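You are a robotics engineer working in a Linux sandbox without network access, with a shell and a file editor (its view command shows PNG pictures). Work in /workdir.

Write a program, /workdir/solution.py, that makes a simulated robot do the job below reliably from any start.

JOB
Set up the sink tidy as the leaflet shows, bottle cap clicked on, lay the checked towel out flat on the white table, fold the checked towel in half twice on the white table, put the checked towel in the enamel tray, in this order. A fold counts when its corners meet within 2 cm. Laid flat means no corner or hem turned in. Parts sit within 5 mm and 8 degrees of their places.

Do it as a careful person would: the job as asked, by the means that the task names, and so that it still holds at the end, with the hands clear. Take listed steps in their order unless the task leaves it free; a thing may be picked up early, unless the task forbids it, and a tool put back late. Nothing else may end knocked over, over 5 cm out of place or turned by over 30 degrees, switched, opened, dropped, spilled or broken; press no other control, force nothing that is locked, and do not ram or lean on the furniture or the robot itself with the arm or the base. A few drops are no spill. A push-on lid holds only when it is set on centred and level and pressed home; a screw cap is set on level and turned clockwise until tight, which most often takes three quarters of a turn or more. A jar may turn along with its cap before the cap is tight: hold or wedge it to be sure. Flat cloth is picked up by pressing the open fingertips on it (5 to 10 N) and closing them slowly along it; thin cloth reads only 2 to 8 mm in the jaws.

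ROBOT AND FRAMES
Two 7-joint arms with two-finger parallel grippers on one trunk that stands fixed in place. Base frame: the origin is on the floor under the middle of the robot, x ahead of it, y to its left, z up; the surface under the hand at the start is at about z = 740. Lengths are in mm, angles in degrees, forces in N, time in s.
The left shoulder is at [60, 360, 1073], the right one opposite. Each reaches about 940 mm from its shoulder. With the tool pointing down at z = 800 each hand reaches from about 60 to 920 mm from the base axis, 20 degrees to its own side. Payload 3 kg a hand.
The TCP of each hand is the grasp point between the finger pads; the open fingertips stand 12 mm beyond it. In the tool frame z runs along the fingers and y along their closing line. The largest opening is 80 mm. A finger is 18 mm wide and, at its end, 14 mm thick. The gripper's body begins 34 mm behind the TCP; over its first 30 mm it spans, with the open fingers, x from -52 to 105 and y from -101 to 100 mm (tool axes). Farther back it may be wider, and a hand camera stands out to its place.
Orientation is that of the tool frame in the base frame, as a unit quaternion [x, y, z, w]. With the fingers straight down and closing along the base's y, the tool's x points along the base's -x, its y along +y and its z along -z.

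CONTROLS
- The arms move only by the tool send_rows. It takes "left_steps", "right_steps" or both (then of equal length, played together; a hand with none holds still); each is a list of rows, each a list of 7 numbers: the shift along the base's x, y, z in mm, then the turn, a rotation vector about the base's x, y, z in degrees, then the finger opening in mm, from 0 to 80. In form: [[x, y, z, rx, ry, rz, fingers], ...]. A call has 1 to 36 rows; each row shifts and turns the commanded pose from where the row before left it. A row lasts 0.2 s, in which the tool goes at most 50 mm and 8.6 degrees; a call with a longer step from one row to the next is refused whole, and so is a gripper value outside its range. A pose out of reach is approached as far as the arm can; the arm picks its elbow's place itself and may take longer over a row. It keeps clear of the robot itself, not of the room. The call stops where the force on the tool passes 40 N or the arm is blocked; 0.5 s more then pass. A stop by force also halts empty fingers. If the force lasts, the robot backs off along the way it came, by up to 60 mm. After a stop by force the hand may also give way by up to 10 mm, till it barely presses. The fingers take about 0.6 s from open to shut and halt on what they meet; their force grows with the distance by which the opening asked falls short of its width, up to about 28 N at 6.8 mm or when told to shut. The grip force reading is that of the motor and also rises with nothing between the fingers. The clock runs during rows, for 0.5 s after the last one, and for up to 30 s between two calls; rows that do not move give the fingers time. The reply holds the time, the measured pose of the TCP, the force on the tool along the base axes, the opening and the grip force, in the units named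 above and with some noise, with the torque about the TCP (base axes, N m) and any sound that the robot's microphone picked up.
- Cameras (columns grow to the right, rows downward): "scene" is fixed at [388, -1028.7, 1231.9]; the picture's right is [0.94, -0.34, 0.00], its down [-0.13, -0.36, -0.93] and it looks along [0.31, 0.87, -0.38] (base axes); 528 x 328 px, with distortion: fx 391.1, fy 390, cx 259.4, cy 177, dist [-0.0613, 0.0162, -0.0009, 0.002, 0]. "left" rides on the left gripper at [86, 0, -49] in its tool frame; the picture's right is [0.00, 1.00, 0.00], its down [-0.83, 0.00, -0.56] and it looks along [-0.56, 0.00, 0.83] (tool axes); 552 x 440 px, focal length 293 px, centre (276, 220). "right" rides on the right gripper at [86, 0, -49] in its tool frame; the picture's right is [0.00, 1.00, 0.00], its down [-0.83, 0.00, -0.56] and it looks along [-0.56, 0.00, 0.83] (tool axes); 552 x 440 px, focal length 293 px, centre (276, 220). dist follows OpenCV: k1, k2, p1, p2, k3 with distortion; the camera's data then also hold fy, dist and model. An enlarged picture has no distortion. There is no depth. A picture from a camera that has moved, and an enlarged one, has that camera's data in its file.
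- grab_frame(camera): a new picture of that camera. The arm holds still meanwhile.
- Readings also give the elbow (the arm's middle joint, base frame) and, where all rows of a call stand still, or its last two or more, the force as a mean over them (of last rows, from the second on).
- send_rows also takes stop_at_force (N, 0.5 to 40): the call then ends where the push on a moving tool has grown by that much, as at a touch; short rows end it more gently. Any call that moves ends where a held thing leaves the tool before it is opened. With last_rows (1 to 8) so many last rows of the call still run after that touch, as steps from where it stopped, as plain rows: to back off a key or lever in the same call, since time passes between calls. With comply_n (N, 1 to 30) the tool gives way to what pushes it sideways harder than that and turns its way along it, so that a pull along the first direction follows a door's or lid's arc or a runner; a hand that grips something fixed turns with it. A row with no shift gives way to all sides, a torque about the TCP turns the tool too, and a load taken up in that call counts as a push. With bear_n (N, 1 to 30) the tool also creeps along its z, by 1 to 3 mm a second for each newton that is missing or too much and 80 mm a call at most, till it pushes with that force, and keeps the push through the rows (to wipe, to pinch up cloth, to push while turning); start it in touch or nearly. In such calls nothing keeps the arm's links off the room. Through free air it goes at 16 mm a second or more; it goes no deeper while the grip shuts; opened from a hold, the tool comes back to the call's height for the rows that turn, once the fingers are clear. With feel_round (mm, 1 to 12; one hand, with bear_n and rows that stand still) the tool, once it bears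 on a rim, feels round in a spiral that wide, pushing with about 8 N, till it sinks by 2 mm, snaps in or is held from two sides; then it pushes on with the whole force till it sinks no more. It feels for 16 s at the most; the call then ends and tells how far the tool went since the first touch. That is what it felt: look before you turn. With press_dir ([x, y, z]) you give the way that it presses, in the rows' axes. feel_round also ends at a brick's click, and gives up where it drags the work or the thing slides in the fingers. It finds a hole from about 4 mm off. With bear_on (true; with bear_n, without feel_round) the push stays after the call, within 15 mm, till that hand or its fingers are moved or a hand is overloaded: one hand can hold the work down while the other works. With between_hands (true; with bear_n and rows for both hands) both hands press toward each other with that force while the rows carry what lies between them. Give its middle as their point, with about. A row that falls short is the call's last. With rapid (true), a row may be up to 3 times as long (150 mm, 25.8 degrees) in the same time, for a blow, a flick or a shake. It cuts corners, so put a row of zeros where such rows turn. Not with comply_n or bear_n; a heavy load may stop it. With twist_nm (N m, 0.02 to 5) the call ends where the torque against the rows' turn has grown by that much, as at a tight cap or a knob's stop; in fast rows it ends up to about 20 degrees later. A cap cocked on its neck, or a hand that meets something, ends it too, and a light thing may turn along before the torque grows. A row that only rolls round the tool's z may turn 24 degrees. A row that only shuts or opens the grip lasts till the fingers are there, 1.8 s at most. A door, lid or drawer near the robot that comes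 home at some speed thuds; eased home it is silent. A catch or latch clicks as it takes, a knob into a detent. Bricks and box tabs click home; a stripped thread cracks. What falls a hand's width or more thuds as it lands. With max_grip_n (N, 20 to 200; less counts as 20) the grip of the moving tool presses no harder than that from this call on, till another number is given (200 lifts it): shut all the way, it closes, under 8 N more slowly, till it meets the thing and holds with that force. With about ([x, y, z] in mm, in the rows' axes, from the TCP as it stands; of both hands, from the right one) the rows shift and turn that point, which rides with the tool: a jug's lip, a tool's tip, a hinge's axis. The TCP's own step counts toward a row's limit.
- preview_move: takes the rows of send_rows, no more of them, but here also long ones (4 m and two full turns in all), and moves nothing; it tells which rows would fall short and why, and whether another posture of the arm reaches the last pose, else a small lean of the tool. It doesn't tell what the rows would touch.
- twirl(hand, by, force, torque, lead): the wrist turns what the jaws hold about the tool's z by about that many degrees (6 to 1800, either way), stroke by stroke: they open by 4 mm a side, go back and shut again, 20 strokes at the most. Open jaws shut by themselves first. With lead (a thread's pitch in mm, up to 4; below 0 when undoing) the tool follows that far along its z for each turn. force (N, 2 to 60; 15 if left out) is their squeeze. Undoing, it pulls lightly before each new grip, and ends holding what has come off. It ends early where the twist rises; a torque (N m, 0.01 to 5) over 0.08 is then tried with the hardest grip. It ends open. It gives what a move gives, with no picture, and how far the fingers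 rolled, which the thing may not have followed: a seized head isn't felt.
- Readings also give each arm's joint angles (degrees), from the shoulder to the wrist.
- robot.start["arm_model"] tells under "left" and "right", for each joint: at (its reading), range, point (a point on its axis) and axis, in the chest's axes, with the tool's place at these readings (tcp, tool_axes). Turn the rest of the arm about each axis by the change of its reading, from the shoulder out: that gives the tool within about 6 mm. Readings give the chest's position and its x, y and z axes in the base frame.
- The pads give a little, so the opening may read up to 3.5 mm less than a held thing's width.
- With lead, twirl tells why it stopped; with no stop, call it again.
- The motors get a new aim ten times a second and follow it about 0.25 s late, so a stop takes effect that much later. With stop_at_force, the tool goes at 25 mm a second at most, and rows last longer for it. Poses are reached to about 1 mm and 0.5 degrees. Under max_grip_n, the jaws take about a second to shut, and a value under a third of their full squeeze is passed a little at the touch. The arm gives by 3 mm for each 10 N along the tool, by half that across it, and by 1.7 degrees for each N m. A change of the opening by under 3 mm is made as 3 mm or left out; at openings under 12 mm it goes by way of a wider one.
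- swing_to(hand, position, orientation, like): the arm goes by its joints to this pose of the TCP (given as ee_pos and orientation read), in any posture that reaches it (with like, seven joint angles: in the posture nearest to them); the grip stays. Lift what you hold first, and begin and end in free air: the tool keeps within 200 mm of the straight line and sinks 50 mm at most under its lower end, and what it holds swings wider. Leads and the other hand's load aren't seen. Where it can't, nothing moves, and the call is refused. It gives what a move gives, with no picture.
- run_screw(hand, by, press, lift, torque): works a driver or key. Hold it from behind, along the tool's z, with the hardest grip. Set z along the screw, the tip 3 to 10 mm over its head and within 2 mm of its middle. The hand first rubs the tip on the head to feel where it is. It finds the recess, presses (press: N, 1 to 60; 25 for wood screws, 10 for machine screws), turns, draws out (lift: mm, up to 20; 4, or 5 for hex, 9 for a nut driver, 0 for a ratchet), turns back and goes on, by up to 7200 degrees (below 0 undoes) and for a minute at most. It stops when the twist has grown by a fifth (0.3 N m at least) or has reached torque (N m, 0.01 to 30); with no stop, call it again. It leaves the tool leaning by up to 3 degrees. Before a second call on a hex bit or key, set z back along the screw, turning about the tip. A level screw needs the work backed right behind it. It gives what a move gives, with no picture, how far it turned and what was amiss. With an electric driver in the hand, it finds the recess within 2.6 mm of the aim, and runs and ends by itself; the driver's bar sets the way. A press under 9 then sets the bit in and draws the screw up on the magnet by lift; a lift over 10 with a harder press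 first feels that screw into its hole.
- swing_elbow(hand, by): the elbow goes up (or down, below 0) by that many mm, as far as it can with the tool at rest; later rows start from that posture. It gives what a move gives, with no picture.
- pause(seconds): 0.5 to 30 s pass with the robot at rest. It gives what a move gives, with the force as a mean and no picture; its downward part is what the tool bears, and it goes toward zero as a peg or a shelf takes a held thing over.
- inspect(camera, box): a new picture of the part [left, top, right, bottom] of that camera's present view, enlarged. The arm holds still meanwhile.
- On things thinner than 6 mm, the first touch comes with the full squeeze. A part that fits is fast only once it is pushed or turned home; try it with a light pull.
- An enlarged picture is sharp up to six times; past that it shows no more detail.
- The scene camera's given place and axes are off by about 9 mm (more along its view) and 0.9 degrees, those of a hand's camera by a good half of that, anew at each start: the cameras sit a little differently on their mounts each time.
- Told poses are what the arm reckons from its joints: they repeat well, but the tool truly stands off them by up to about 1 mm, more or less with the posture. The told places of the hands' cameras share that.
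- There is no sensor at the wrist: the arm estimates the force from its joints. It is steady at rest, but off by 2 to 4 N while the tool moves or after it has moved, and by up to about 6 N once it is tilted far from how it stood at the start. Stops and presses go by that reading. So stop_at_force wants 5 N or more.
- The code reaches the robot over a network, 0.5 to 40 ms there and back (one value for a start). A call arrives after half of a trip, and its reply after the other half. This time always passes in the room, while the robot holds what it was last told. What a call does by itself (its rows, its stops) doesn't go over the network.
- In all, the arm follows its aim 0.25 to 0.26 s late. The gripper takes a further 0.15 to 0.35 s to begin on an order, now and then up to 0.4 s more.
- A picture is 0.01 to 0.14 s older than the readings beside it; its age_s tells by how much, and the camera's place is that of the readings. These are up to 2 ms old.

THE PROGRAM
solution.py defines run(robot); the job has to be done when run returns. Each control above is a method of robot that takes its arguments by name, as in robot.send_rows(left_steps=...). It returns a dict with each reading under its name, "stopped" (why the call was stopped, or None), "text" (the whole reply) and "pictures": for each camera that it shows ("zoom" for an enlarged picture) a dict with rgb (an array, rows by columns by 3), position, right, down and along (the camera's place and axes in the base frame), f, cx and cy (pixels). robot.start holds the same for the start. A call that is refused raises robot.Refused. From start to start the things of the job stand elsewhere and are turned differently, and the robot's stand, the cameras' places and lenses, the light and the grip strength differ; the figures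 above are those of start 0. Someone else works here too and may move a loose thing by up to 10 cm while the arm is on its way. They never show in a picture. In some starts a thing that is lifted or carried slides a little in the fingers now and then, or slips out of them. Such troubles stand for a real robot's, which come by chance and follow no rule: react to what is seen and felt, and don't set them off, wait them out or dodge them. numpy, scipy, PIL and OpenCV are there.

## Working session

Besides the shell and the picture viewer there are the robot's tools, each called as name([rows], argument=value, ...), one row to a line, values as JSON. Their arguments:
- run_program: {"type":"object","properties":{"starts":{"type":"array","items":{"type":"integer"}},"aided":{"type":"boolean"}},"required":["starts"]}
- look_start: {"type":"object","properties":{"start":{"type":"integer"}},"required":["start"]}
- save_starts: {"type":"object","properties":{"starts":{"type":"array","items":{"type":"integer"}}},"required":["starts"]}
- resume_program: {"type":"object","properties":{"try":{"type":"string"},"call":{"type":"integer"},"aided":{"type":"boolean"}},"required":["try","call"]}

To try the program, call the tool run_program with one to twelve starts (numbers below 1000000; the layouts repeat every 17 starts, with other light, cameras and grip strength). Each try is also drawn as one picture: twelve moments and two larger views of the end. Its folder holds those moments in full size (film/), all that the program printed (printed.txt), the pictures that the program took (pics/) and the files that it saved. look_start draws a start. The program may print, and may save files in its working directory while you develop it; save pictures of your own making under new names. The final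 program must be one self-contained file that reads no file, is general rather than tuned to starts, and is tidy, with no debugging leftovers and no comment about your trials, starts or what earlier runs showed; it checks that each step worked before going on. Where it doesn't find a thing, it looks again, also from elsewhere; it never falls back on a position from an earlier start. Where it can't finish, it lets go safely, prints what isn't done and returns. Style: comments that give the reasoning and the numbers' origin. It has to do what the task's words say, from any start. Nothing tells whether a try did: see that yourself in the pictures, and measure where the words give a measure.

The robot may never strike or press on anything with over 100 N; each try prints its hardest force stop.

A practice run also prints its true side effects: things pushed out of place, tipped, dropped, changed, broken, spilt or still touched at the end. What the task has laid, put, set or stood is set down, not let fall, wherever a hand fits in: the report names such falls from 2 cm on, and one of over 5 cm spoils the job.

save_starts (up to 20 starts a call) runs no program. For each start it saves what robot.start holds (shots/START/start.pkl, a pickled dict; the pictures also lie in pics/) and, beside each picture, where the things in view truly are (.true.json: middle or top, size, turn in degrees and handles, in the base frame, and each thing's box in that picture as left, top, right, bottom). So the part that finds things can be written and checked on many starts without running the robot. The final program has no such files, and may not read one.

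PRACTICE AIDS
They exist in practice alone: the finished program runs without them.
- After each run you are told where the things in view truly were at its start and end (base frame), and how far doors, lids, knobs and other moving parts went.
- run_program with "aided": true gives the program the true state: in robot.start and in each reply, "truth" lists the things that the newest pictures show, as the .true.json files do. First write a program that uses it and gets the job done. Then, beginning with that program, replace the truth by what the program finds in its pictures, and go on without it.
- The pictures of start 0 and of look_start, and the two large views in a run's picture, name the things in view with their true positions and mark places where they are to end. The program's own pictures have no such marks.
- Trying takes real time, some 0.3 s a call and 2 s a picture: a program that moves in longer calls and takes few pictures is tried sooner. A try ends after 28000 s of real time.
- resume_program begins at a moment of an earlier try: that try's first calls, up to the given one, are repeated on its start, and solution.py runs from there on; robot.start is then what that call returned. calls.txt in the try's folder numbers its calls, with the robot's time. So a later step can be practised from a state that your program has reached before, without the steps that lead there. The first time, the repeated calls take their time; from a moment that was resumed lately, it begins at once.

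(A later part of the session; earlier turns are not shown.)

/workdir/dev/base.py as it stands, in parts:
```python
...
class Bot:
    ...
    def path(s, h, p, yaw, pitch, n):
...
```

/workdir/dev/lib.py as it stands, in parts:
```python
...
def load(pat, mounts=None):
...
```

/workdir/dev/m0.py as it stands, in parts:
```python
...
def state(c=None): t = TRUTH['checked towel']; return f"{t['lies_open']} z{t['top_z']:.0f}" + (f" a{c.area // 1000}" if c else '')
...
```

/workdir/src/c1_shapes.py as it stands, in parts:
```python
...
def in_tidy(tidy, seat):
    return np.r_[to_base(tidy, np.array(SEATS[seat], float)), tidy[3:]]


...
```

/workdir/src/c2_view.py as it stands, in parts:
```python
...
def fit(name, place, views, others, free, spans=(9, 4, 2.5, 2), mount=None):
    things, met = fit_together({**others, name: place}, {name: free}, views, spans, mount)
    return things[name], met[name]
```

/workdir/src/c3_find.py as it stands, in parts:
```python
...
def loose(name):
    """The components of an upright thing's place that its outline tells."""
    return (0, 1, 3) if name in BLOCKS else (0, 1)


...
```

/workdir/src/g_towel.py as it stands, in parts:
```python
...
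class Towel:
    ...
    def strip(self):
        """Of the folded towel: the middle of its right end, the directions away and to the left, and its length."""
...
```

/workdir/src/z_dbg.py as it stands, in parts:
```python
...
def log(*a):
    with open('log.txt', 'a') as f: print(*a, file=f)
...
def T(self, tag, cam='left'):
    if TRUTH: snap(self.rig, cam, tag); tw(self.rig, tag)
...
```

```bash
cd /workdir; cat runs/053_start49/log.txt | cut -c1-200 | sed -n 1,140p
```

```text
    edge 358.5 0.36
    edge -528.5 0.34
    leaflet [868.0, -170.0, 740.0, -85.0, 0.0, 0.0] 1.12
   calibrated tidy 0.75 [np.float64(0.24), np.float64(0.98)] 0.98 [  4.   -1.  -10.2  -0.   -0.1  -0.1]
   calibrated tray 0.89 [np.float64(0.88), np.float64(0.91)] 0.94 [ 1.5 -0.1 -5.1  0.1  0.1  0.2]
    edge 355.5 0.45
    bottle 1.59 [771, -429, 740, 0, 0, 0] 1.59 [771, -429, 740, 0, 0, 0] 0.56 [761, -427, 740, 0, 0, 0]
    sponge 1.64 [649, -461, 740, 70, 0, 0] 1.64 [649, -460, 740, 430, 0, 0] 0.43 [653, -449, 740, 68, 0, 0]
    brush 1.77 [681, -267, 740, 0, 0, 0] 1.77 [681, -267, 740, 0, 0, 0] 0.93 [903, -315, 740, 0, 0, 0]
    cap 1.80 [617, -207, 740, 0, 0, 0] 0.67 [902, -376, 740, 0, 0, 0] 0.19 [455, -176, 740, 0, 0, 0]
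    cup 1.55 [460, -196, 740, 0, 0, 0] 0.46 [465, -206, 740, 0, 0, 0] -0.16 [601, -234, 740, 0, 0, 0]
   err leaflet [1.3, -4.3, 1.0] tidy [0.2, -0.1, -0.4] tray [0.8, -1.7, -0.1] bottle [0.9, -0.5, 33.0] sponge [0.8, -0.5, -0.4] brush [1.1, 0.3, 0.0] cap [0.9, 0.6, 0.0] cup [0.1, 0.8, 0.0]
  plan sponge [  0. -10.   0.   0.] [0. 0. 0. 0.] 13.1 9.9
   confirm sponge [-1.1, 0.5, 0.1] 0.95 0.81
   err sponge [-0.3, 0.0, -0.4]
[58] gripped: r p=[647.7, -459.8, 790.2] F=[-1.6, 0.9, 2.9] w=13.0
[63] carried: r p=[491.1, -398.7, 836.9] F=[0.1, 1.2, -0.9] w=12.7
   held [3.7, -5.3, -16.5] 0.89 true [0.1, 1.6, -1.0] 0
   tidy [-0.7  0.1 -0. ] 0.91
   lowered 10.8
   SEATED sponge [2.5, -3.5, 0.3] 0.91 ('true', [0.0, 0.6, 0.0], 0, 19)
  plan cup [ 0. 40.  0.  0.] [ 0. 60.  0.  0.] 16.0 15.9
   confirm cup [-0.1, -0.9, 0.0] 0.87 0.58
   err cup [-0.0, -0.2, 0.0]
[77] gripped: r p=[459.4, -197.4, 801.7] F=[0.2, 0.2, 0.1] w=52.7
[80] carried: r p=[425.6, -397.5, 849.9] F=[0.3, 0.3, -1.5] w=52.7
   held [-0.0, -0.6, 0.6] 0.72 true [0.1, 0.0, 0.0] 0
   tidy [ 0.  -0.2  0.1] 0.88
   lowered -0.2
   SEATED cup [-0.7, -0.7, 0.0] 0.85 ('true', [0.1, 0.5, 0.0], -19, 0)
  plan brush [ 0. 20.  0.  0.] [ 0. 60.  0.  0.] 15.9 15.9
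   confirm brush [-0.6, -0.6, 0.0] 0.93 0.66
   err brush [0.5, -0.3, 0.0]
[92] gripped: r p=[679.8, -267.8, 829.5] F=[-0.1, 0.5, -0.4] w=29.4
[96] carried: r p=[425.8, -396.7, 918.0] F=[0.5, 0.9, 0.4] w=29.4
   held [2.4, 0.6, -0.5] 0.8 true [1.1, 1.0, 0.0] 1
   tidy [-4.  -6.6 -1.5] 0.2
[100] carried: r p=[680.1, -267.7, 845.5] F=[-0.4, 1.0, -1.0] w=29.4
   lowered -0.4
   confirm tidy [-8.2, -8.6, 0.2] 0.23 -0.04
    tidy 1.46 [414, -451, 740, 326, 0, 0] 0.59 [412, -454, 740, 146, 0, 0] 0.23 [479, -495, 740, 326, 0, 0]
    tidy 1.53 [414, -451, 740, 326, 0, 0] 1.04 [411, -456, 740, 146, 0, 0] -0.02 [412, -455, 740, 195, 0, 0]
   err tidy [-0.0, -0.1, 0.4]
    brush 1.68 [682, -266, 740, 0, 0, 0] 1.68 [682, -266, 740, -108, 0, 0] 1.68 [682, -266, 740, 179, 0, 0]
    brush 1.71 [682, -266, 740, -85, 0, 0] 1.68 [682, -266, 740, -116, 0, 0] 1.67 [682, -266, 740, 0, 0, 0]
   err brush [-0.2, -0.8, 0.0]
  plan brush [  0. 110.  12.   0.] [ 0. 30. 12.  0.] 16.0 14.3
   confirm brush [0.3, -0.0, 0.0] 0.96 0.74
   err brush [0.1, -0.9, 0.0]
[206] gripped: r p=[682.1, -266.1, 829.9] F=[0.3, 0.5, 0.8] w=28.8
[210] carried: r p=[372.4, -441.9, 918.3] F=[1.3, 0.6, 0.9] w=28.8
   held [-0.5, 0.9, 0.3] 0.8 true [-0.7, 0.9, 0.0] 0
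   tidy [ 5.3 -7.6 -1.3] 0.19
[214] carried: r p=[682.3, -265.3, 845.7] F=[0.0, 0.1, -1.8] w=28.8
   lowered -0.4
   confirm tidy [-5.7, 2.1, -0.8] 0.18 0.02
    tidy 1.47 [383, -471, 740, 339, 0, 0] 0.47 [381, -477, 740, 161, 0, 0] 0.12 [426, -485, 740, 344, 0, 0]
    tidy 1.26 [382, -472, 740, 341, 0, 0] 0.25 [383, -477, 740, 164, 0, 0] 0.02 [404, -494, 740, 254, 0, 0]
   err tidy [-1.0, -1.5, 2.2]
    brush 1.69 [683, -265, 741, -134, 0, 0] 1.68 [683, -265, 741, -87, 0, 0] 1.66 [683, -265, 740, 0, 0, 0]
    brush 1.71 [683, -265, 740, 130, 0, 0] 1.71 [683, -265, 740, -50, 0, 0] 1.69 [683, -265, 740, -132, 0, 0]
   err brush [-0.3, -0.9, 0.0]
  plan brush [  0. 250.  12.   0.] [ 0. 10. 12.  0.] 15.9 14.4
   confirm brush [-0.3, -0.3, 0.0] 0.96 0.7
   err brush [-0.6, -1.3, 0.0]
[319] gripped: r p=[682.3, -265.8, 830.0] F=[-1.0, 1.2, -1.4] w=29.4
[324] carried: r p=[340.2, -474.6, 918.1] F=[-0.8, -0.4, -0.3] w=29.4
   held [0.1, 0.3, 0.6] 0.71 true [1.1, 0.1, 0.0] 1
   tidy [ 0.3  0.7 -0.9] 0.51
   lowered 1.6
   SEATED brush [1.2, 0.3, 0.0] 0.89 ('true', [1.2, -2.8, 0.0], 66, 0)
   confirm bottle [-0.6, 0.4, 0.0] 0.98 0.53
   label -60.0 0.0 -33.0
   confirm bottle [-0.1, -0.1, 0.0] 0.96 0.61
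   label -30.0 1.64 -33.0
  plan bottle [ 0. 30.  0.  0.] [ 0. 30.  0.  0.] 15.8 15.7
   confirm bottle [-0.5, -0.3, 0.0] 0.95 0.62
   err bottle [-0.3, -0.6, 3.0]
[345] gripped: r p=[769.8, -429.6, 852.2] F=[-0.8, -0.1, 1.1] w=21.4
[350] carried: r p=[413.5, -498.9, 899.4] F=[0.3, 0.4, -1.9] w=21.4
   held [0.4, 0.9, -0.9] 0.9 true [1.2, 1.2, -1.0] 0
   tidy [ 0.4  0.2 -2.3] 0.87
   lowered 0.3
   SEATED bottle [-0.5, 0.4, 0.0] 0.85 ('true', [1.3, 0.4, 0.0], -1, 0)
   confirm bottle [0.9, 0.5, 0.0] 0.97 0.5
   label -74.0 0.0 -22.0
   confirm bottle [-0.5, -0.4, 0.0] 0.85 0.63
   label -64.0 0.11 -22.0
   confirm bottle [-0.3, -0.2, 0.0] 0.83 0.51
   label -42.0 0.16 -22.0
   confirm bottle [0.4, 0.5, 0.0] 0.87 0.54
   label -24.0 0.79 -22.0
  plan cap [ 0. 30.  0.  0.] [ 0. 10.  0.  0.] 16.0 10.9
   confirm cap [-0.7, -0.7, 0.0] 0.98 0.78
   err cap [0.2, -0.1, 0.0]
[383] gripped: r p=[616.1, -207.2, 756.4] F=[0.1, 0.4, 0.4] w=28.5
[388] carried: r p=[414.4, -497.3, 892.1] F=[1.3, 0.6, -1.4] w=28.5
   held [0.0, 1.1, -0.1] 0.86 true [-0.1, 1.5, 0.0] 0
   tidy [ 1.   1.1 -2.2] 0.89
   lowered 12.7
   lowered 12.9
   lowered 12.6
   lowered 14.1
   lowered 11.8
   STOP stopped in row 19 (right hand): the held thing left the tool; the commanded pose is now th [[613.0, -213.0, 777.0, 30.0, 0.0, 0.0]]
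[404] carried: r p=[613.0, -212.8, 777.1] F=[0.7, 0.7, -0.3] w=0.0
   confirm tidy [1.2, 1.3, -2.4] 0.95 0.47
    cap 1.85 [579, -266, 740, 0, 0, 0] 1.84 [579, -266, 755, 88, -1, 181] 1.84 [579, -265, 755, 53, 2, 180]
    cap 1.82 [579, -265, 753, 118, 2, 179] 1.82 [579, -265, 754, 13, -1, 178] 1.82 [579, -265, 754, 151, 1, 181]
   err cap [0.3, -0.7, 0.0] rest [  2.04775409 179.09456674] true 0
GAVE UP the fallen cap cannot be reached
```

```bash
cd /workdir; python3 - <<'E'
import glob,re,numpy as np
n=0
for f in sorted(glob.glob('runs/04[5-9]*/log.txt')+glob.glob('runs/05*/log.txt')):
    L=open(f).read().split('\n'); name=None
    for i,l in enumerate(L):
        m=re.match(r'  plan (\w+)',l)
        if m: name=m.group(1)
        m=re.match(r'   held (\[.*?\]) ([\d.]+) true (\[.*?\]) (\S+)',l)
        if m:
            n+=1
            e,t=np.array(eval(m.group(1))),np.array(eval(m.group(3)))
            if np.linalg.norm(t)>3 or np.linalg.norm(e)>4 or float(m.group(4))>3: print(f[5:16],name,e,m.group(2),t,m.group(4),'|',' '.join(x.strip() for x in L[i+1:i+5])[:170])
print(n)
E
cat dev/lib.py; ls runs/053_start49/*.pkl | head -80 | xargs -n1 basename | tr '\n' ' '
```

```text
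053_start42 sponge [-0.8  1.8 -1.9] 0.74 [-1.2  3.5  0. ] 0 | tidy [-0.3  0.   0.1] 0.94 lowered 25.5 lowered 0.1 SEATED sponge [0.5, 1.9, -0.2] 1.0 ('true', [-1.5, 1.1, 0.0], 0, 0)
053_start44 bottle [-1.5 -2.5 -0.3] 0.94 [-1.2 -2.8 -1. ] 0 | tidy [0.  0.  0.4] 0.99 lowered 26.3 lowered 0.8 SEATED bottle [2.0, -2.0, 0.0] 0.88 ('true', [-0.1, 0.1, 0.0], 2, 0)
053_start46 sponge [ 0.1 -0.4  3.9] 0.46 [ 3.2 -0.5 -6. ] 10 | tidy [0.4 0.6 0.2] 0.94 lowered 3.6 SEATED sponge [1.6, -2.1, 1.1] 0.88 ('true', [-1.6, -1.1, 0.0], 0, 0) plan cup [ 0. 20.  0.  0.] [  0. 250.   0.   0.] 16.0 16.0
053_start49 sponge [  3.7  -5.3 -16.5] 0.89 [ 0.1  1.6 -1. ] 0 | tidy [-0.7  0.1 -0. ] 0.91 lowered 10.8 SEATED sponge [2.5, -3.5, 0.3] 0.91 ('true', [0.0, 0.6, 0.0], 0, 19) plan cup [ 0. 40.  0.  0.] [ 0. 60.  0.  0.] 16.0 15.9
053_start50 sponge [-0.9  1.8 -2.9] 0.78 [-1.1  3.2  0. ] 1 | tidy [-0.1  0.3  0. ] 0.89 lowered 26.9 lowered 1.0 SEATED sponge [0.1, 1.2, -0.7] 0.97 ('true', [-1.3, 0.7, 0.0], 0, 0)
58
import glob,pickle,os,sys,time
for f in ['a_head']+[os.path.basename(g)[:-3] for g in sorted(glob.glob('/workdir/src/c*.py'))]:
    exec(compile(open(f'/workdir/src/{f}.py').read(),f,'exec'))
np.set_printoptions(precision=2,suppress=True,linewidth=170)
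NAMES = {'tidy': 'sink tidy', 'sponge': 'dish sponge', 'cup': 'brush cup', 'brush': 'pot brush', 'bottle': 'soap bottle', 'cap': 'bottle cap', 'tray': 'enamel tray', 'leaflet': 'sink tidy leaflet'}
def load(pat, mounts=None):
    out=[]
    for f in sorted(glob.glob(pat)):
        d=pickle.load(open(f,'rb')); s=d['state']
        h=min(HANDS,key=lambda h:np.linalg.norm(np.subtract(s[h+'_ee_pos'],d['pic']['position'])))
        v=View(d['pic'],s[h+'_grip_width'],mounts[h] if mounts else np.zeros(6)); v.hand=h; v.file=f; v.state=s; v.T={}; v.truth={t['name']:t for t in d['truth'] or []}
        for k,n in NAMES.items():
            t=v.truth.get(n)
            if t:
                p=np.array([*t['centre'][:2],t['foot_top_z'][0],t['yaw'],0,0],float)
                if k=='leaflet': p[:2]-=96*heading(p[3]+90)
                v.T[k]=p
        out.append(v)
    return out
def draw(v,name,place,others={},zoom=3,size=130):
    e=edges_of(name,to_own(place,v.eye)); P=to_base(place,e[:,:3]); sh=v.shows(P,{**{o:(a,2.0) for o,a in others.items()},name:(place,-0.8)})
    p=v.project(P); c=(p.min(0)+p.max(0))/2-size/2
    M=np.array([[zoom,0,-c[0]*zoom],[0,zoom,-c[1]*zoom]])
    im=cv2.warpAffine(np.ascontiguousarray((v.rgb*(0.6+0.4*v.free[...,None]))[:,:,::-1]).astype(np.uint8),M,(int(size*zoom),)*2,flags=cv2.INTER_CUBIC)
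    for q,s in zip((p-c)*zoom,sh):
        if s: cv2.circle(im,tuple(np.round(q).astype(int)),1,(255,0,255),-1)
    return im
def show(ims,cols):
    ims=list(ims)
    while len(ims)%cols: ims.append(ims[0]*0)
    cv2.imwrite('/workdir/tmp/a.png',np.vstack([np.hstack(ims[i:i+cols]) for i in range(0,len(ims),cols)]))
def mounts_of(run):
    f=run+'/mounts.npy'
    if os.path.exists(f): return dict(zip(HANDS,np.load(f)))
    M={}
    for h,n in (('left','tray'),('right','tidy')):
        V=load(f'{run}/*_{n}_orbit.pkl'); M[h]=np.zeros(6)
        if not V: continue
        T={}; [T.update(v.T) for v in V]
        t0=time.process_time()
        p,q=fit(n,T[n]+[2,-2,0,1,0,0],V,{k:T[k] for k in T if k!=n},(0,1,3),(16,9,4,2.5,2,2),M[h])
        print(run,n,len(V),'err',(p-T[n])[[0,1,3]],'q',round(q,2),'mount',M[h],round(time.process_time()-t0,1))
    np.save(f,[M[h] for h in HANDS]); return M
001_survey.pkl 002_survey.pkl 003_survey.pkl 004_survey.pkl 005_survey.pkl 006_survey.pkl 007_survey.pkl 008_survey.pkl 009_calibrate_tidy.pkl 010_calibrate_tidy.pkl 011_calibrate_tidy.pkl 012_calibrate_tidy.pkl 013_calibrate_tray.pkl 014_calibrate_tray.pkl 015_calibrate_tray.pkl 016_calibrate_tray.pkl 017_put_sponge.pkl 018_put_sponge.pkl 019_is_seated_sponge.pkl 020_put_cup.pkl 021_put_cup.pkl 022_is_seated_cup.pkl 023_put_brush.pkl 024_put_brush.pkl 025_put_brush.pkl 026_put_brush.pkl 027_put_brush.pkl 028_find_tidy.pkl 029_find_tidy.pkl 030_find_tidy.pkl 031_find_tidy.pkl 032_find_tidy.pkl 033_find_tidy.pkl 034_find_brush.pkl 035_find_brush.pkl 036_find_brush.pkl 037_find_brush.pkl 038_find_brush.pkl 039_find_brush.pkl 040_put_brush.pkl 041_put_brush.pkl 042_put_brush.pkl 043_put_brush.pkl 044_put_brush.pkl 045_find_tidy.pkl 046_find_tidy.pkl 047_find_tidy.pkl 048_find_tidy.pkl 049_find_tidy.pkl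 050_find_tidy.pkl 051_find_brush.pkl 052_find_brush.pkl 053_find_brush.pkl 054_find_brush.pkl 055_find_brush.pkl 056_find_brush.pkl 057_put_brush.pkl 058_put_brush.pkl 059_is_seated_brush.pkl 060_read_label.pkl 061_read_label.pkl 062_put_bottle.pkl 063_put_bottle.pkl 064_is_seated_bottle.pkl 065_read_label.pkl 066_read_label.pkl 067_read_label.pkl 068_read_label.pkl 069_put_cap.pkl 070_put_cap.pkl 071_put_cap.pkl 072_put_cap.pkl 073_put_cap.pkl 074_find_cap.pkl 075_find_cap.pkl 076_find_cap.pkl 077_find_cap.pkl 078_find_cap.pkl 079_find_cap.pkl 
```

```bash
cd /workdir; cat > dev/x7.py <<'E'
exec(open('/workdir/dev/lib.py').read())
import re
def log(*a): pass
GRIP_HEIGHTS = {'sponge': 49, 'cup': 62, 'brush': 90, 'bottle': 112, 'cap': 16}
R={n:[] for n in GRIP_HEIGHTS}
for run in sorted(glob.glob('/workdir/runs/05[1-3]_*')):
    if not os.path.exists(run+'/log.txt'): continue
    m=re.findall(r'calibrated tidy.*\[(.*?)\]\n',open(run+'/log.txt').read())
    if not m: continue
    M={'right':np.array(m[-1].split(),float),'left':np.zeros(6)}
    for name in GRIP_HEIGHTS:
        for v in load(f'{run}/*_put_{name}.pkl',M)+load(f'{run}/*_over_{name}.pkl',M):
            tcp=np.array(v.state['right_ee_pos'])
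            if name not in v.T or 'tidy' not in v.T or v.T[name][2]<760 or np.linalg.norm(v.T[name][:2]-tcp[:2])>30: continue
            true=v.T[name]; tidy=v.T['tidy']
            seat=in_tidy(tidy,name)
            exp=np.r_[(v.T['bottle'] if name=='cap' else seat)[:2],seat[2]+{'sponge': 26, 'cup': 26, 'brush': 62, 'bottle': 26, 'cap': 14}[name]+16,seat[3:]]
            shape='squeezed sponge' if name=='sponge' else name
            others={k:p for k,p in v.T.items() if k!=name}
            a,ma=fit(shape,exp,[v],others,(0,1),(9,4,2.5,2))
            b,mb=fit(shape,exp,[v],others,(0,1,2),(20,9,4,2.5,2))
            base='bottle' if name=='cap' else 'cup' if name=='brush' else 'tidy'
            t,mt=fit(base,v.T[base]+[1,-1,0,0,0,0],[v],{**{k:p for k,p in v.T.items() if k!=base},name:a},loose(base),(4,2.5,2))
            tgt=(t-v.T[base])[:2] if base!='tidy' else (in_tidy(t,name)-seat)[:2]
            R[name].append([*(true-exp)[:2],*(a-true)[:2],*tgt,*((a-true)[:2]-tgt),ma,mb,mt])
            print(run[-11:],name,'true',(true-exp)[:3],'errA',(a-true)[:2],round(ma,2),'errB',(b-true)[:3],round(mb,2),'target',tgt,round(mt,2))
for n,r in R.items():
    r=np.array(r); print(n,len(r),'rms true,held,target,rel',[np.sqrt((r[:,k:k+2]**2).sum(1).mean()).round(2) for k in (0,2,4,6)],'max',[np.linalg.norm(r[:,k:k+2],axis=1).max().round(1) for k in (0,2,4,6)],r[:,8:].min(0))
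E
python3 dev/x7.py > tmp/x7.txt; grep -E "sponge|cap|rms" tmp/x7.txt | cut -c1-170
```

```text
053_start41 sponge true [0.46 0.14 0.  ] errA [ 2.71 -1.45] 0.63 errB [-0.12 -0.39  1.04] 0.73 target [0.45 1.17] 0.88
053_start41 cap true [-1.  1.  0.] errA [1.04 1.34] 0.86 errB [ 1.81  1.37 -0.5 ] 0.82 target [-1.76  1.04] 0.8
053_start42 sponge true [-0.63  3.79  0.  ] errA [ 0.01 -1.03] 0.64 errB [ 0.45 -1.72 -2.03] 0.74 target [0.32 0.43] 0.95
053_start42 cap true [-1.  1.  0.] errA [1.8  0.23] 0.61 errB [0.96 0.1  0.73] 0.75 target [0.36 0.58] 0.78
053_start43 sponge true [-2.51  0.62  0.  ] errA [ 0.41 -2.29] 0.61 errB [ 0.62 -2.27  0.64] 0.6 target [-0.41  0.14] 0.97
053_start43 cap true [0. 2. 0.] errA [-0.38  0.02] 0.66 errB [-0.23  0.08 -0.18] 0.66 target [-1.88 -0.32] 0.82
053_start44 sponge true [-0.23  1.68 -1.  ] errA [1.47 0.23] 0.75 errB [1.57 1.33 3.59] 0.71 target [-0.31  0.69] 0.96
053_start44 cap true [-1. -1.  0.] errA [1.74 0.73] 0.93 errB [1.21 0.52 0.43] 0.9 target [0.24 0.57] 0.77
053_start45 sponge true [ 1.  1. -1.] errA [-0.6   0.11] 0.67 errB [-0.45 -1.18 -2.13] 0.6 target [0.5 0.5] 0.94
053_start45 cap true [1. 2. 0.] errA [1.09 0.59] 0.75 errB [ 1.26  0.6  -0.13] 0.71 target [0.2  0.97] 0.7
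053_start46 sponge true [ 3.61 -0.1  -6.  ] errA [-4.04  1.6 ] 0.61 errB [-3.34  1.86  9.21] 0.39 target [ 1.66 -1.21] 0.51
053_start46 cap true [ 0. -1.  0.] errA [2.22 0.46] 0.71 errB [0.84 0.67 0.9 ] 0.82 target [0.97 0.54] 0.84
053_start47 sponge true [-0.91 -1.51 -1.  ] errA [0.74 0.89] 0.66 errB [0.74 1.6  3.07] 0.66 target [-1.53 -0.38] 0.89
053_start47 cap true [-1.  1.  0.] errA [-0.91 -0.15] 0.77 errB [-1.11 -0.17  0.33] 0.84 target [-2.61 -0.07] 1.0
053_start48 sponge true [-1.02 -0.26 -1.  ] errA [ 1.15 -0.12] 0.71 errB [1.19 0.12 1.42] 0.66 target [ 0.26 -0.15] 0.91
053_start49 sponge true [ 0.51  1.35 -1.  ] errA [ 3.81 -6.96] 0.8 errB [ 3.84 -7.01  4.55] 0.75 target [-0.38 -0.03] 0.92
053_start49 cap true [-1.  2.  0.] errA [-0.15 -0.4 ] 0.9 errB [ 0.11 -0.42 -0.2 ] 0.86 target [-1.08  0.04] 0.73
053_start50 sponge true [-1.33  3.45  0.  ] errA [-1.05 -0.86] 0.85 errB [ 0.33 -2.06 -3.75] 0.72 target [-0.24  0.24] 0.9
053_start50 cap true [1. 0. 0.] errA [0.43 0.59] 0.74 errB [ 0.96  0.75 -0.34] 0.74 target [-0.92  0.26] 0.77
053_start51 sponge true [-0.22 -0.64 -1.  ] errA [-0.01 -0.99] 0.78 errB [ 0.97 -1.23 -1.06] 0.76 target [0.68 0.31] 0.81
053_start51 cap true [ 2. -1.  1.] errA [2.55 0.89] 0.62 errB [ 1.22 -0.1   0.39] 0.82 target [ 0.45 -0.55] 0.85
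053_start52 sponge true [-0.07 -0.29  0.  ] errA [-0.99 -0.79] 0.68 errB [-1.2  -0.17  1.38] 0.62 target [0.34 0.75] 0.92
053_start52 cap true [-1. -1.  0.] errA [1.81 1.57] 0.71 errB [1.04 1.32 0.57] 0.79 target [-0.63  0.34] 0.77
sponge 12 rms true,held,target,rel [np.float64(2.24), np.float64(2.99), np.float64(0.98), np.float64(3.5)] max [np.float64(3.8), np.float64(7.9), np.float64(2.1), np.floa
cup 11 rms true,held,target,rel [np.float64(1.26), np.float64(1.83), np.float64(1.2), np.float64(2.15)] max [np.float64(2.2), np.float64(3.2), np.float64(2.2), np.float64
brush 13 rms true,held,target,rel [np.float64(23.1), np.float64(21.32), np.float64(0.77), np.float64(21.07)] max [np.float64(71.4), np.float64(66.9), np.float64(1.2), np.
bottle 11 rms true,held,target,rel [np.float64(2.01), np.float64(1.21), np.float64(1.13), np.float64(1.56)] max [np.float64(3.6), np.float64(1.7), np.float64(1.7), np.flo
cap 11 rms true,held,target,rel [np.float64(1.68), np.float64(1.68), np.float64(1.38), np.float64(1.84)] max [np.float64(2.2), np.float64(2.7), np.float64(2.6), np.float6
```

```bash
cd /workdir; cat > dev/x8.py <<'E'
exec(open('/workdir/dev/lib.py').read())
import re
for name in ('cup','bottle','cap'):
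  A=[]
  for run in sorted(glob.glob('/workdir/runs/053_*')):
    L=open(run+'/log.txt').read().split('\n'); cur=None; H=[]
    for l in L:
        m=re.match(r'  plan (\w+)',l)
        if m: cur=m.group(1)
        m=re.match(r'   held (\[.*?\]) ([\d.]+) true (\[.*?\]) (\S+)',l)
        if m and cur==name: H.append(np.array(eval(m.group(3))))
    k=0
    for v in load(f'{run}/*_put_{name}.pkl'):
        tcp=np.array(v.state['right_ee_pos'])
        if name not in v.T or v.T[name][2]<760 or np.linalg.norm(v.T[name][:2]-tcp[:2])>30: continue
        if k>=len(H): continue
        exp=v.T[name][:2]-H[k][:2]; k+=1
        seat=(v.T['bottle'] if name=='cap' else in_tidy(v.T['tidy'],name))[:2]
        A.append([*(tcp[:2]-exp),*(v.T[name][:2]-tcp[:2]),*(exp-seat),*(v.T[name][:2]-seat)])
        print(run[-2:],name,'tcp-aim',tcp[:2]-exp,'part-tcp',v.T[name][:2]-tcp[:2],'aim-seat',exp-seat)
  A=np.array(A); print(name,'mean',A.mean(0),'sd',A.std(0))
E
python3 dev/x8.py
```

```text
41 cup tcp-aim [-0.2 -0.5] part-tcp [-1.2 -0.3] aim-seat [1.07 1.43]
42 cup tcp-aim [-1.8  0.1] part-tcp [0.2 0.1] aim-seat [0.58 0.22]
43 cup tcp-aim [ 0.3 -0.2] part-tcp [0.5 0.2] aim-seat [-0.63  0.44]
44 cup tcp-aim [0.  0.2] part-tcp [-0.8 -0.7] aim-seat [-0.56  0.31]
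45 cup tcp-aim [0.2 0.5] part-tcp [-1.8  0.2] aim-seat [0.6 0.3]
46 cup tcp-aim [ 0.2 -0.3] part-tcp [-1.4  0.1] aim-seat [ 0.29 -0.12]
47 cup tcp-aim [-0.5 -0.9] part-tcp [ 0.4 -0.1] aim-seat [-1.22 -0.79]
49 cup tcp-aim [-0.3 -0.5] part-tcp [0.4 0.5] aim-seat [0.38 0.23]
50 cup tcp-aim [-0.1 -0.2] part-tcp [-0.5 -1.1] aim-seat [-0.1  -0.31]
51 cup tcp-aim [-0.5 -0.7] part-tcp [0.9 0.4] aim-seat [ 0.53 -0.98]
52 cup tcp-aim [0.3 0.6] part-tcp [ 0.2 -0.4] aim-seat [-0.46 -0.23]
cup mean [-0.22 -0.17 -0.28 -0.1   0.04  0.04 -0.46 -0.23] sd [0.57 0.46 0.86 0.46 0.66 0.62 0.73 0.9 ]
41 bottle tcp-aim [-0.9 -0.5] part-tcp [-0.3 -0.1] aim-seat [1.01 1.4 ]
42 bottle tcp-aim [-1.   0.1] part-tcp [0.4 0.8] aim-seat [0.62 0.21]
43 bottle tcp-aim [0.8 1. ] part-tcp [-1.3  0.7] aim-seat [-0.65  0.53]
44 bottle tcp-aim [-1.  -1.5] part-tcp [-0.2 -1.3] aim-seat [-0.35  0.27]
45 bottle tcp-aim [-0.7  0. ] part-tcp [0.1 0.7] aim-seat [0.6 0.3]
46 bottle tcp-aim [0.4 0.1] part-tcp [-0.2  0.6] aim-seat [0.84 0.16]
47 bottle tcp-aim [0.2 0.2] part-tcp [ 0.5 -0.4] aim-seat [-1.46 -0.78]
49 bottle tcp-aim [-0.3  0.3] part-tcp [1.5 0.9] aim-seat [ 0.12 -0.29]
50 bottle tcp-aim [ 1.  -1.1] part-tcp [ 0.7 -0.6] aim-seat [0.4  0.13]
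51 bottle tcp-aim [-1.9 -1.5] part-tcp [ 2.5 -0.9] aim-seat [ 0.44 -1.08]
52 bottle tcp-aim [-0.6 -0.9] part-tcp [0.4 0.2] aim-seat [ 0.11 -0.01]
bottle mean [-0.36 -0.35  0.37  0.05  0.15  0.08  0.16 -0.21] sd [0.84 0.78 0.95 0.73 0.69 0.62 1.06 1.69]
41 cap tcp-aim [-0.4 -0.6] part-tcp [-1.2 -0.6] aim-seat [0.6 2.2]
42 cap tcp-aim [0.7 1. ] part-tcp [-2.3 -0.4] aim-seat [0.6 0.4]
43 cap tcp-aim [1.9 2.1] part-tcp [-1.4 -0.9] aim-seat [-0.5  0.8]
44 cap tcp-aim [-0.1 -1.2] part-tcp [-0.7  0.2] aim-seat [-0.2  0. ]
45 cap tcp-aim [0.3 0.9] part-tcp [-0.2  0.1] aim-seat [0.9 1. ]
46 cap tcp-aim [-1.1 -1.2] part-tcp [ 0.4 -0.3] aim-seat [0.7 0.5]
47 cap tcp-aim [-0.5  0.1] part-tcp [2.  0.2] aim-seat [-2.5  0.7]
49 cap tcp-aim [0.3 1.2] part-tcp [-0.4  0.3] aim-seat [-0.9  0.5]
50 cap tcp-aim [ 0.1 -0.1] part-tcp [ 0.4 -0.6] aim-seat [0.5 0.7]
51 cap tcp-aim [1.5 0.5] part-tcp [-1.2 -0.1] aim-seat [ 1.7 -1.4]
52 cap tcp-aim [0.4 0.4] part-tcp [-1.  -1.4] aim-seat [-0.4  0. ]
cap mean [ 0.28  0.28 -0.51 -0.32  0.05  0.49 -0.18  0.45] sd [0.82 0.97 1.1  0.51 1.07 0.82 1.03 1.23]
```

```bash
cd /workdir; grep -l "left the tool" runs/0[345]*/log.txt runs/0[345]*/printed.txt 2>/dev/null | head -50; grep -h -B2 -A3 "left the tool" runs/04[0-9]*/log.txt runs/05*/log.txt | cut -c1-190 | head -120; ls runs | sed 's/_start.*//' | uniq -c | tail -26 | tr '\n' ' '
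```

```text
runs/032_start6/log.txt
runs/038_start12/log.txt
runs/045_start3/log.txt
runs/048_start1/log.txt
runs/049_start8/log.txt
runs/050_start16/log.txt
runs/052_start31/log.txt
runs/052_start38/log.txt
runs/053_start41/log.txt
runs/053_start43/log.txt
runs/053_start48/log.txt
runs/053_start49/log.txt
runs/053_start50/log.txt
   bear 0 [34.0] [777.2]
  [323] towel tube [[454, -17, 743], [451, -11, 741], [540, 238, 764], [467, -20, 748]] 774.0 0.26 sides [7, 265, 269, 14] spread 270 w 7.0 79.6
   STOP stopped in row 3 (left hand): the held thing left the tool; the commanded pose is now the  [[541.0, 234.0, 781.0, -1.0, -0.0, -2.0]]
--
   bear 7 [[0.1, 3.1], [2.5, 5.0], [4.7, 6.4], [6.9, 6.3]] [748.9, 750.0]
   held [8.0, 2.5]
   STOP stopped in row 2 (left hand): the held thing left the tool; the commanded pose is now the  [[561.0, 538.0, 1121.0, -90.0, 0.0, -0.0], [556.0, 42.0, 1119.0, 90.0, -0.0, -0.0]]
--
   bear 8 [[5.6], [6.2]] [751.9]
  [317] towel tube [[453, 40, 744], [452, 47, 741], [448, 64, 747], [446, 51, 745]] 775.0 0.26 sides [8, 18, 13, 13] spread 25 w 5.1 79.9
   STOP stopped in row 4 (left hand): the held thing left the tool; the commanded pose is now the  [[536.0, 293.0, 781.0, 1.0, 0.0, -0.0]]
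--
   cloth 92584 27 True [356. 331.] 19 [[393, -68], [709, 12], [614, 320], [312, 148]]
   bear 7 [[9.8, 3.7], [10.7, 4.9], [10.6, 6.5]] [752.2, 750.0]
   STOP stopped in row 3 (left hand): the held thing left the tool; the commanded pose is now the  [[596.0, 296.0, 771.0, -64.0, 0.0, 0.0], [680.0, 12.0, 770.0, 115.0, 0.0, 0.0]]
   held [0.0, 2.4]
   bear 9 [[8.6]] [751.6]
   held [2.2, 2.4]
--
   err sponge [1.5, -0.1, 0.2]
[59] sponge gripped: r p=[657.0, -252.7, 794.4] F=[-0.9, -1.0, 0.2] w=15.6
   STOP stopped in row 4 (right hand): the held thing left the tool; the commanded pose is now the [[650.0, -278.0, 815.0, 2.0, 0.0, -0.0]]
   STOP stopped in row 1 (right hand): the held thing left the tool; the commanded pose is now the [[651.0, -278.0, 815.0, 3.0, 0.0, -0.0]]
[65] carried: r p=[615.3, -425.8, 841.7] F=[-1.1, 0.3, -0.3] w=16.0
   held [-0.7, 0.3, -1.5] 0.97 0.47 true [-0.6, 1.6, -2.0] 0
   tidy [0.2 0.2 0.1] 0.89
--
   err brush [0.5, 0.1, 0.0]
[96] brush gripped: r p=[591.7, -504.7, 829.6] F=[-0.6, 0.0, 1.8] w=29.1
   STOP stopped in row 4 (right hand): the held thing left the tool; the commanded pose is now the [[584.0, -473.0, 884.0, 4.0, -0.0, 0.0]]
[98] carried: r p=[583.8, -472.7, 884.4] F=[1.0, -1.7, 0.6] w=0.0
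    brush [593.0, -504.0, 740.0, 0.0, 0.0, 0.0] 0.76 0.93
    brush [636.0, -487.0, 762.0, 275.0, 0.0, 94.0] 0.11 0.31
--
   err brush [0.3, -0.4, 0.0]
[135] brush gripped: r p=[593.1, -504.0, 830.5] F=[0.8, 1.0, 1.0] w=28.8
   STOP stopped in row 5 (right hand): the held thing left the tool; the commanded pose is now the [[583.0, -469.0, 888.0, 5.0, -0.0, -0.0]]
[136] carried: r p=[583.0, -468.8, 888.4] F=[0.7, -1.2, 0.9] w=0.0
    brush [582.0, -513.0, 762.0, 149.0, 0.0, 94.0] 0.34 0.33
    brush [613.0, -409.0, 762.0, 349.0, 0.0, 94.0] 0.44 0.37
--
   tray [489.0, 313.0, 740.0, 1.0, 0.0, 0.0] [487.0, 315.0, 740.0, 360.0, 0.0, 0.0]
   bear 8 [[6.1]] [753.0]
   STOP one-sided stopped in row 5 (left hand): the held thing left the tool; the commanded pose is now the 
   tube 16 7.0
  [456] towel load [[405, -151, 743], [401, -146, 741], [405, -158, 746], [408, -179, 743]] 760.0 0.28 sides [7, 14, 21, 28] spread 34 w 80.1 79.8
   cloth 44178 24 True [179. 271.] 4 [[410, -175], [569, -162], [547, 104], [385, 94]]
--
   tray [461.0, 439.0, 740.0, -179.0, 0.0, 0.0] [463.0, 439.0, 740.0, 182.0, 0.0, 0.0]
   bear 8 [[6.1]] [753.0]
   STOP one-sided stopped in row 5 (left hand): the held thing left the tool; the commanded pose is now the 
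   tube 16 5.6
   dragged 2.0
  [806] towel load [[388, 311, 748], [384, 316, 745], [394, 315, 752], [395, 300, 750]] 773.0 0.26 sides [7, 12, 15, 13] spread 20 w 79.9 79.9
--
   err cup [0.0, -0.3, 0.0]
[75] gripped: r p=[524.6, -395.7, 802.0] F=[1.7, -0.4, 0.6] w=52.1
   STOP stopped in row 9 (right hand): the held thing left the tool; the commanded pose is now the [[627.0, -448.0, 877.0, 16.0, 0.0, 0.0]]
[79] carried: r p=[665.3, -467.3, 850.2] F=[1.8, -1.0, 0.6] w=0.0
   confirm tidy [0.2, -0.0, 0.1] 0.94 0.8
    cup 1.03 [446, -385, 755, 73, -1, 43] 0.93 [486, -380, 737, -3, -23, 9] 0.82 [479, -411, 741, 227, -15, 6]
--
   lowered 14.1
   lowered 11.8
   STOP stopped in row 19 (right hand): the held thing left the tool; the commanded pose is now th [[613.0, -213.0, 777.0, 30.0, 0.0, 0.0]]
[404] carried: r p=[613.0, -212.8, 777.1] F=[0.7, 0.7, -0.3] w=0.0
   confirm tidy [1.2, 1.3, -2.4] 0.95 0.47
    cap 1.85 [579, -266, 740, 0, 0, 0] 1.84 [579, -266, 755, 88, -1, 181] 1.84 [579, -265, 755, 53, 2, 180]
--
   cloth 92214 19 True [354. 332.] 19 [[389, -68], [707, 12], [610, 320], [309, 145]]
   bear 7 [[9.2, 8.1]] [752.2, 752.2]
   STOP stopped in row 3 (left hand): the held thing left the tool; the commanded pose is now the  [[593.0, 295.0, 772.0, -64.0, -0.0, 0.0], [678.0, 12.0, 771.0, 115.0, -0.0, 0.0]]
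   held [0.0, 2.3]
   bear 9 [[9.9]] [751.6]
   held [2.3, 2.3]
      1 028       1 029       8 030       1 031       9 032       1 033      12 034       1 035       1 036       1 037       1 038       1 039       1 040       1 041       1 042       1 043       1 044      12 045      12 046      12 047      12 048      12 049      12 050      12 051      12 052      12 053 
```

```bash
cd /workdir; grep -c "NO SNAP" runs/05[1-3]*/log.txt | grep -v ":0"; grep -h -B3 -A1 "pressed" runs/053*/log.txt | grep -v "tidy\|held" | cut -c1-130 | head -50; grep -h "size\|in tray" runs/053*/log.txt | tr '\n' ' '; grep -h "w slack\|rel " runs/053*/log.txt
```

```text
   HEARD snap
   lowered 1.0
[149] pressed: r p=[529.6, -411.5, 862.9] F=[-1.3, -0.6, 1.1] w=28.3
   SEATED cap [0.7, -0.2, 0.0] 0.88 ('true', [-0.6, 0.6, 1.0], -152, 0)
--
   lowered 1.6
   HEARD snap
[149] pressed: r p=[623.7, -462.2, 862.1] F=[-1.5, 0.3, 2.4] w=28.4
   SEATED cap [1.5, -0.6, 0.0] 0.94 ('true', [0.3, 1.0, 1.0], -129, 0)
--
   HEARD snap
   lowered -0.5
[173] pressed: r p=[651.6, -194.3, 861.8] F=[-0.9, -1.4, 0.8] w=29.0
   SEATED cap [0.9, 0.8, 0.0] 0.94 ('true', [1.4, 1.0, 1.0], 126, 0)
--
   lowered 2.3
   HEARD snap
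[177] pressed: r p=[609.3, -242.9, 863.0] F=[-1.2, 1.5, -0.1] w=28.8
   SEATED cap [1.7, 0.6, 0.0] 0.94 ('true', [0.2, -0.9, 1.0], 8, 0)
--
   lowered 12.6
   HEARD snap
   lowered 0.4
[169] pressed: r p=[540.6, -418.1, 862.3] F=[-1.6, -1.6, 2.6] w=29.1
   SEATED cap [-0.9, -0.6, 0.0] 0.9 ('true', [-1.0, -1.0, 1.0], -113, 0)
--
   lowered 1.4
   HEARD snap
[165] pressed: r p=[572.0, -446.4, 862.2] F=[-1.8, -0.4, 2.0] w=28.5
   SEATED cap [1.4, -0.3, 0.0] 0.88 ('true', [-0.9, -1.9, 1.0], -92, 0)
--
   HEARD snap
   lowered 1.1
[212] pressed: r p=[407.3, -431.4, 863.0] F=[0.8, -1.1, 1.3] w=28.5
   SEATED cap [1.5, -0.3, 0.0] 0.94 ('true', [-0.1, -0.8, 1.0], -45, 0)
--
   lowered 1.7
   HEARD snap
[172] pressed: r p=[689.4, -367.6, 862.9] F=[-1.3, 0.9, 5.4] w=28.3
   SEATED cap [0.9, -0.2, 0.0] 0.96 ('true', [0.2, 0.4, 1.0], -166, 0)
--
   lowered 12.5
   HEARD snap
   lowered 0.5
[217] pressed: r p=[475.4, -252.7, 860.6] F=[1.2, 0.3, -0.2] w=29.3
   SEATED cap [-1.2, 1.2, 0.0] 0.96 ('true', [0.7, 0.9, 1.0], -27, 0)
--
   lowered 1.6
   HEARD snap
[173] pressed: r p=[655.1, -311.0, 861.2] F=[-3.6, -1.4, 3.2] w=29.4
   size [188. 530.] 177.0 515    size [177. 272.] 177.0 257.5    in tray [116. 139.]    size [187. 533.] 177.0 515    size [179. 269.] 177.0 257.5    in tray [104. 134.]    size [187. 531.] 177.0 515    size [170. 261.] 177.0 257.5    in tray [ 99. 139.]    size [189. 535.] 177.0 515    size [181. 257.] 177.0 257.5    in tray [109. 143.]    size [188. 532.] 177.0 515    size [182. 262.] 177.0 257.5    in tray [106. 132.]    size [188. 532.] 177.0 515    size [171. 264.] 177.0 257.5    in tray [ 97. 140.]    size [186. 533.] 177.0 515    size [187. 264.] 177.0 257.5    in tray [105. 141.]    size [186. 533.] 177.0 515    size [178. 269.] 177.0 257.5    in tray [106.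 146.]    size [187. 532.] 177.0 515    size [182. 262.] 177.0 257.5    in tray [ 99. 137.]    rel [15.0, 7.7, 7.3] slack 5 aside 3 opened [[7, 54, 8], [4, 46, 11]]
   rel [3.2, 3.2, 3.2] slack 2 aside 2 opened [[12, 55, 15], [4, -9, 12]]
   rel [6.9, 6.3, 6.3] slack 20 aside 1 opened [[6, -11, 12], [4, -19, 6]]
   rel [5.2, 4.8, 5.2] slack 15 aside 1 opened [[1, 6, 7], [-1, -4, 6]]
   rel [15.4, 15.4, 15.4] slack 9 aside 3 opened [[4, 53, 7], [-1, 42, 20]]
   rel [4.5, 3.8, 3.8] slack 6 aside -0 opened [[7, 7, 16], [7, -15, 4]]
   rel [3.4, 3.4, 3.6] slack 3 aside 3 opened [[4, 53, 14], [2, -7, 9]]
   rel [14.0, 14.0, 14.0] slack 10 aside 3 opened [[6, 50, 13], [0, 41, 22]]
   rel [7.0, 3.2, 3.2] slack 6 aside 0 opened [[5, 7, 17], [4, -8, 22]]
```

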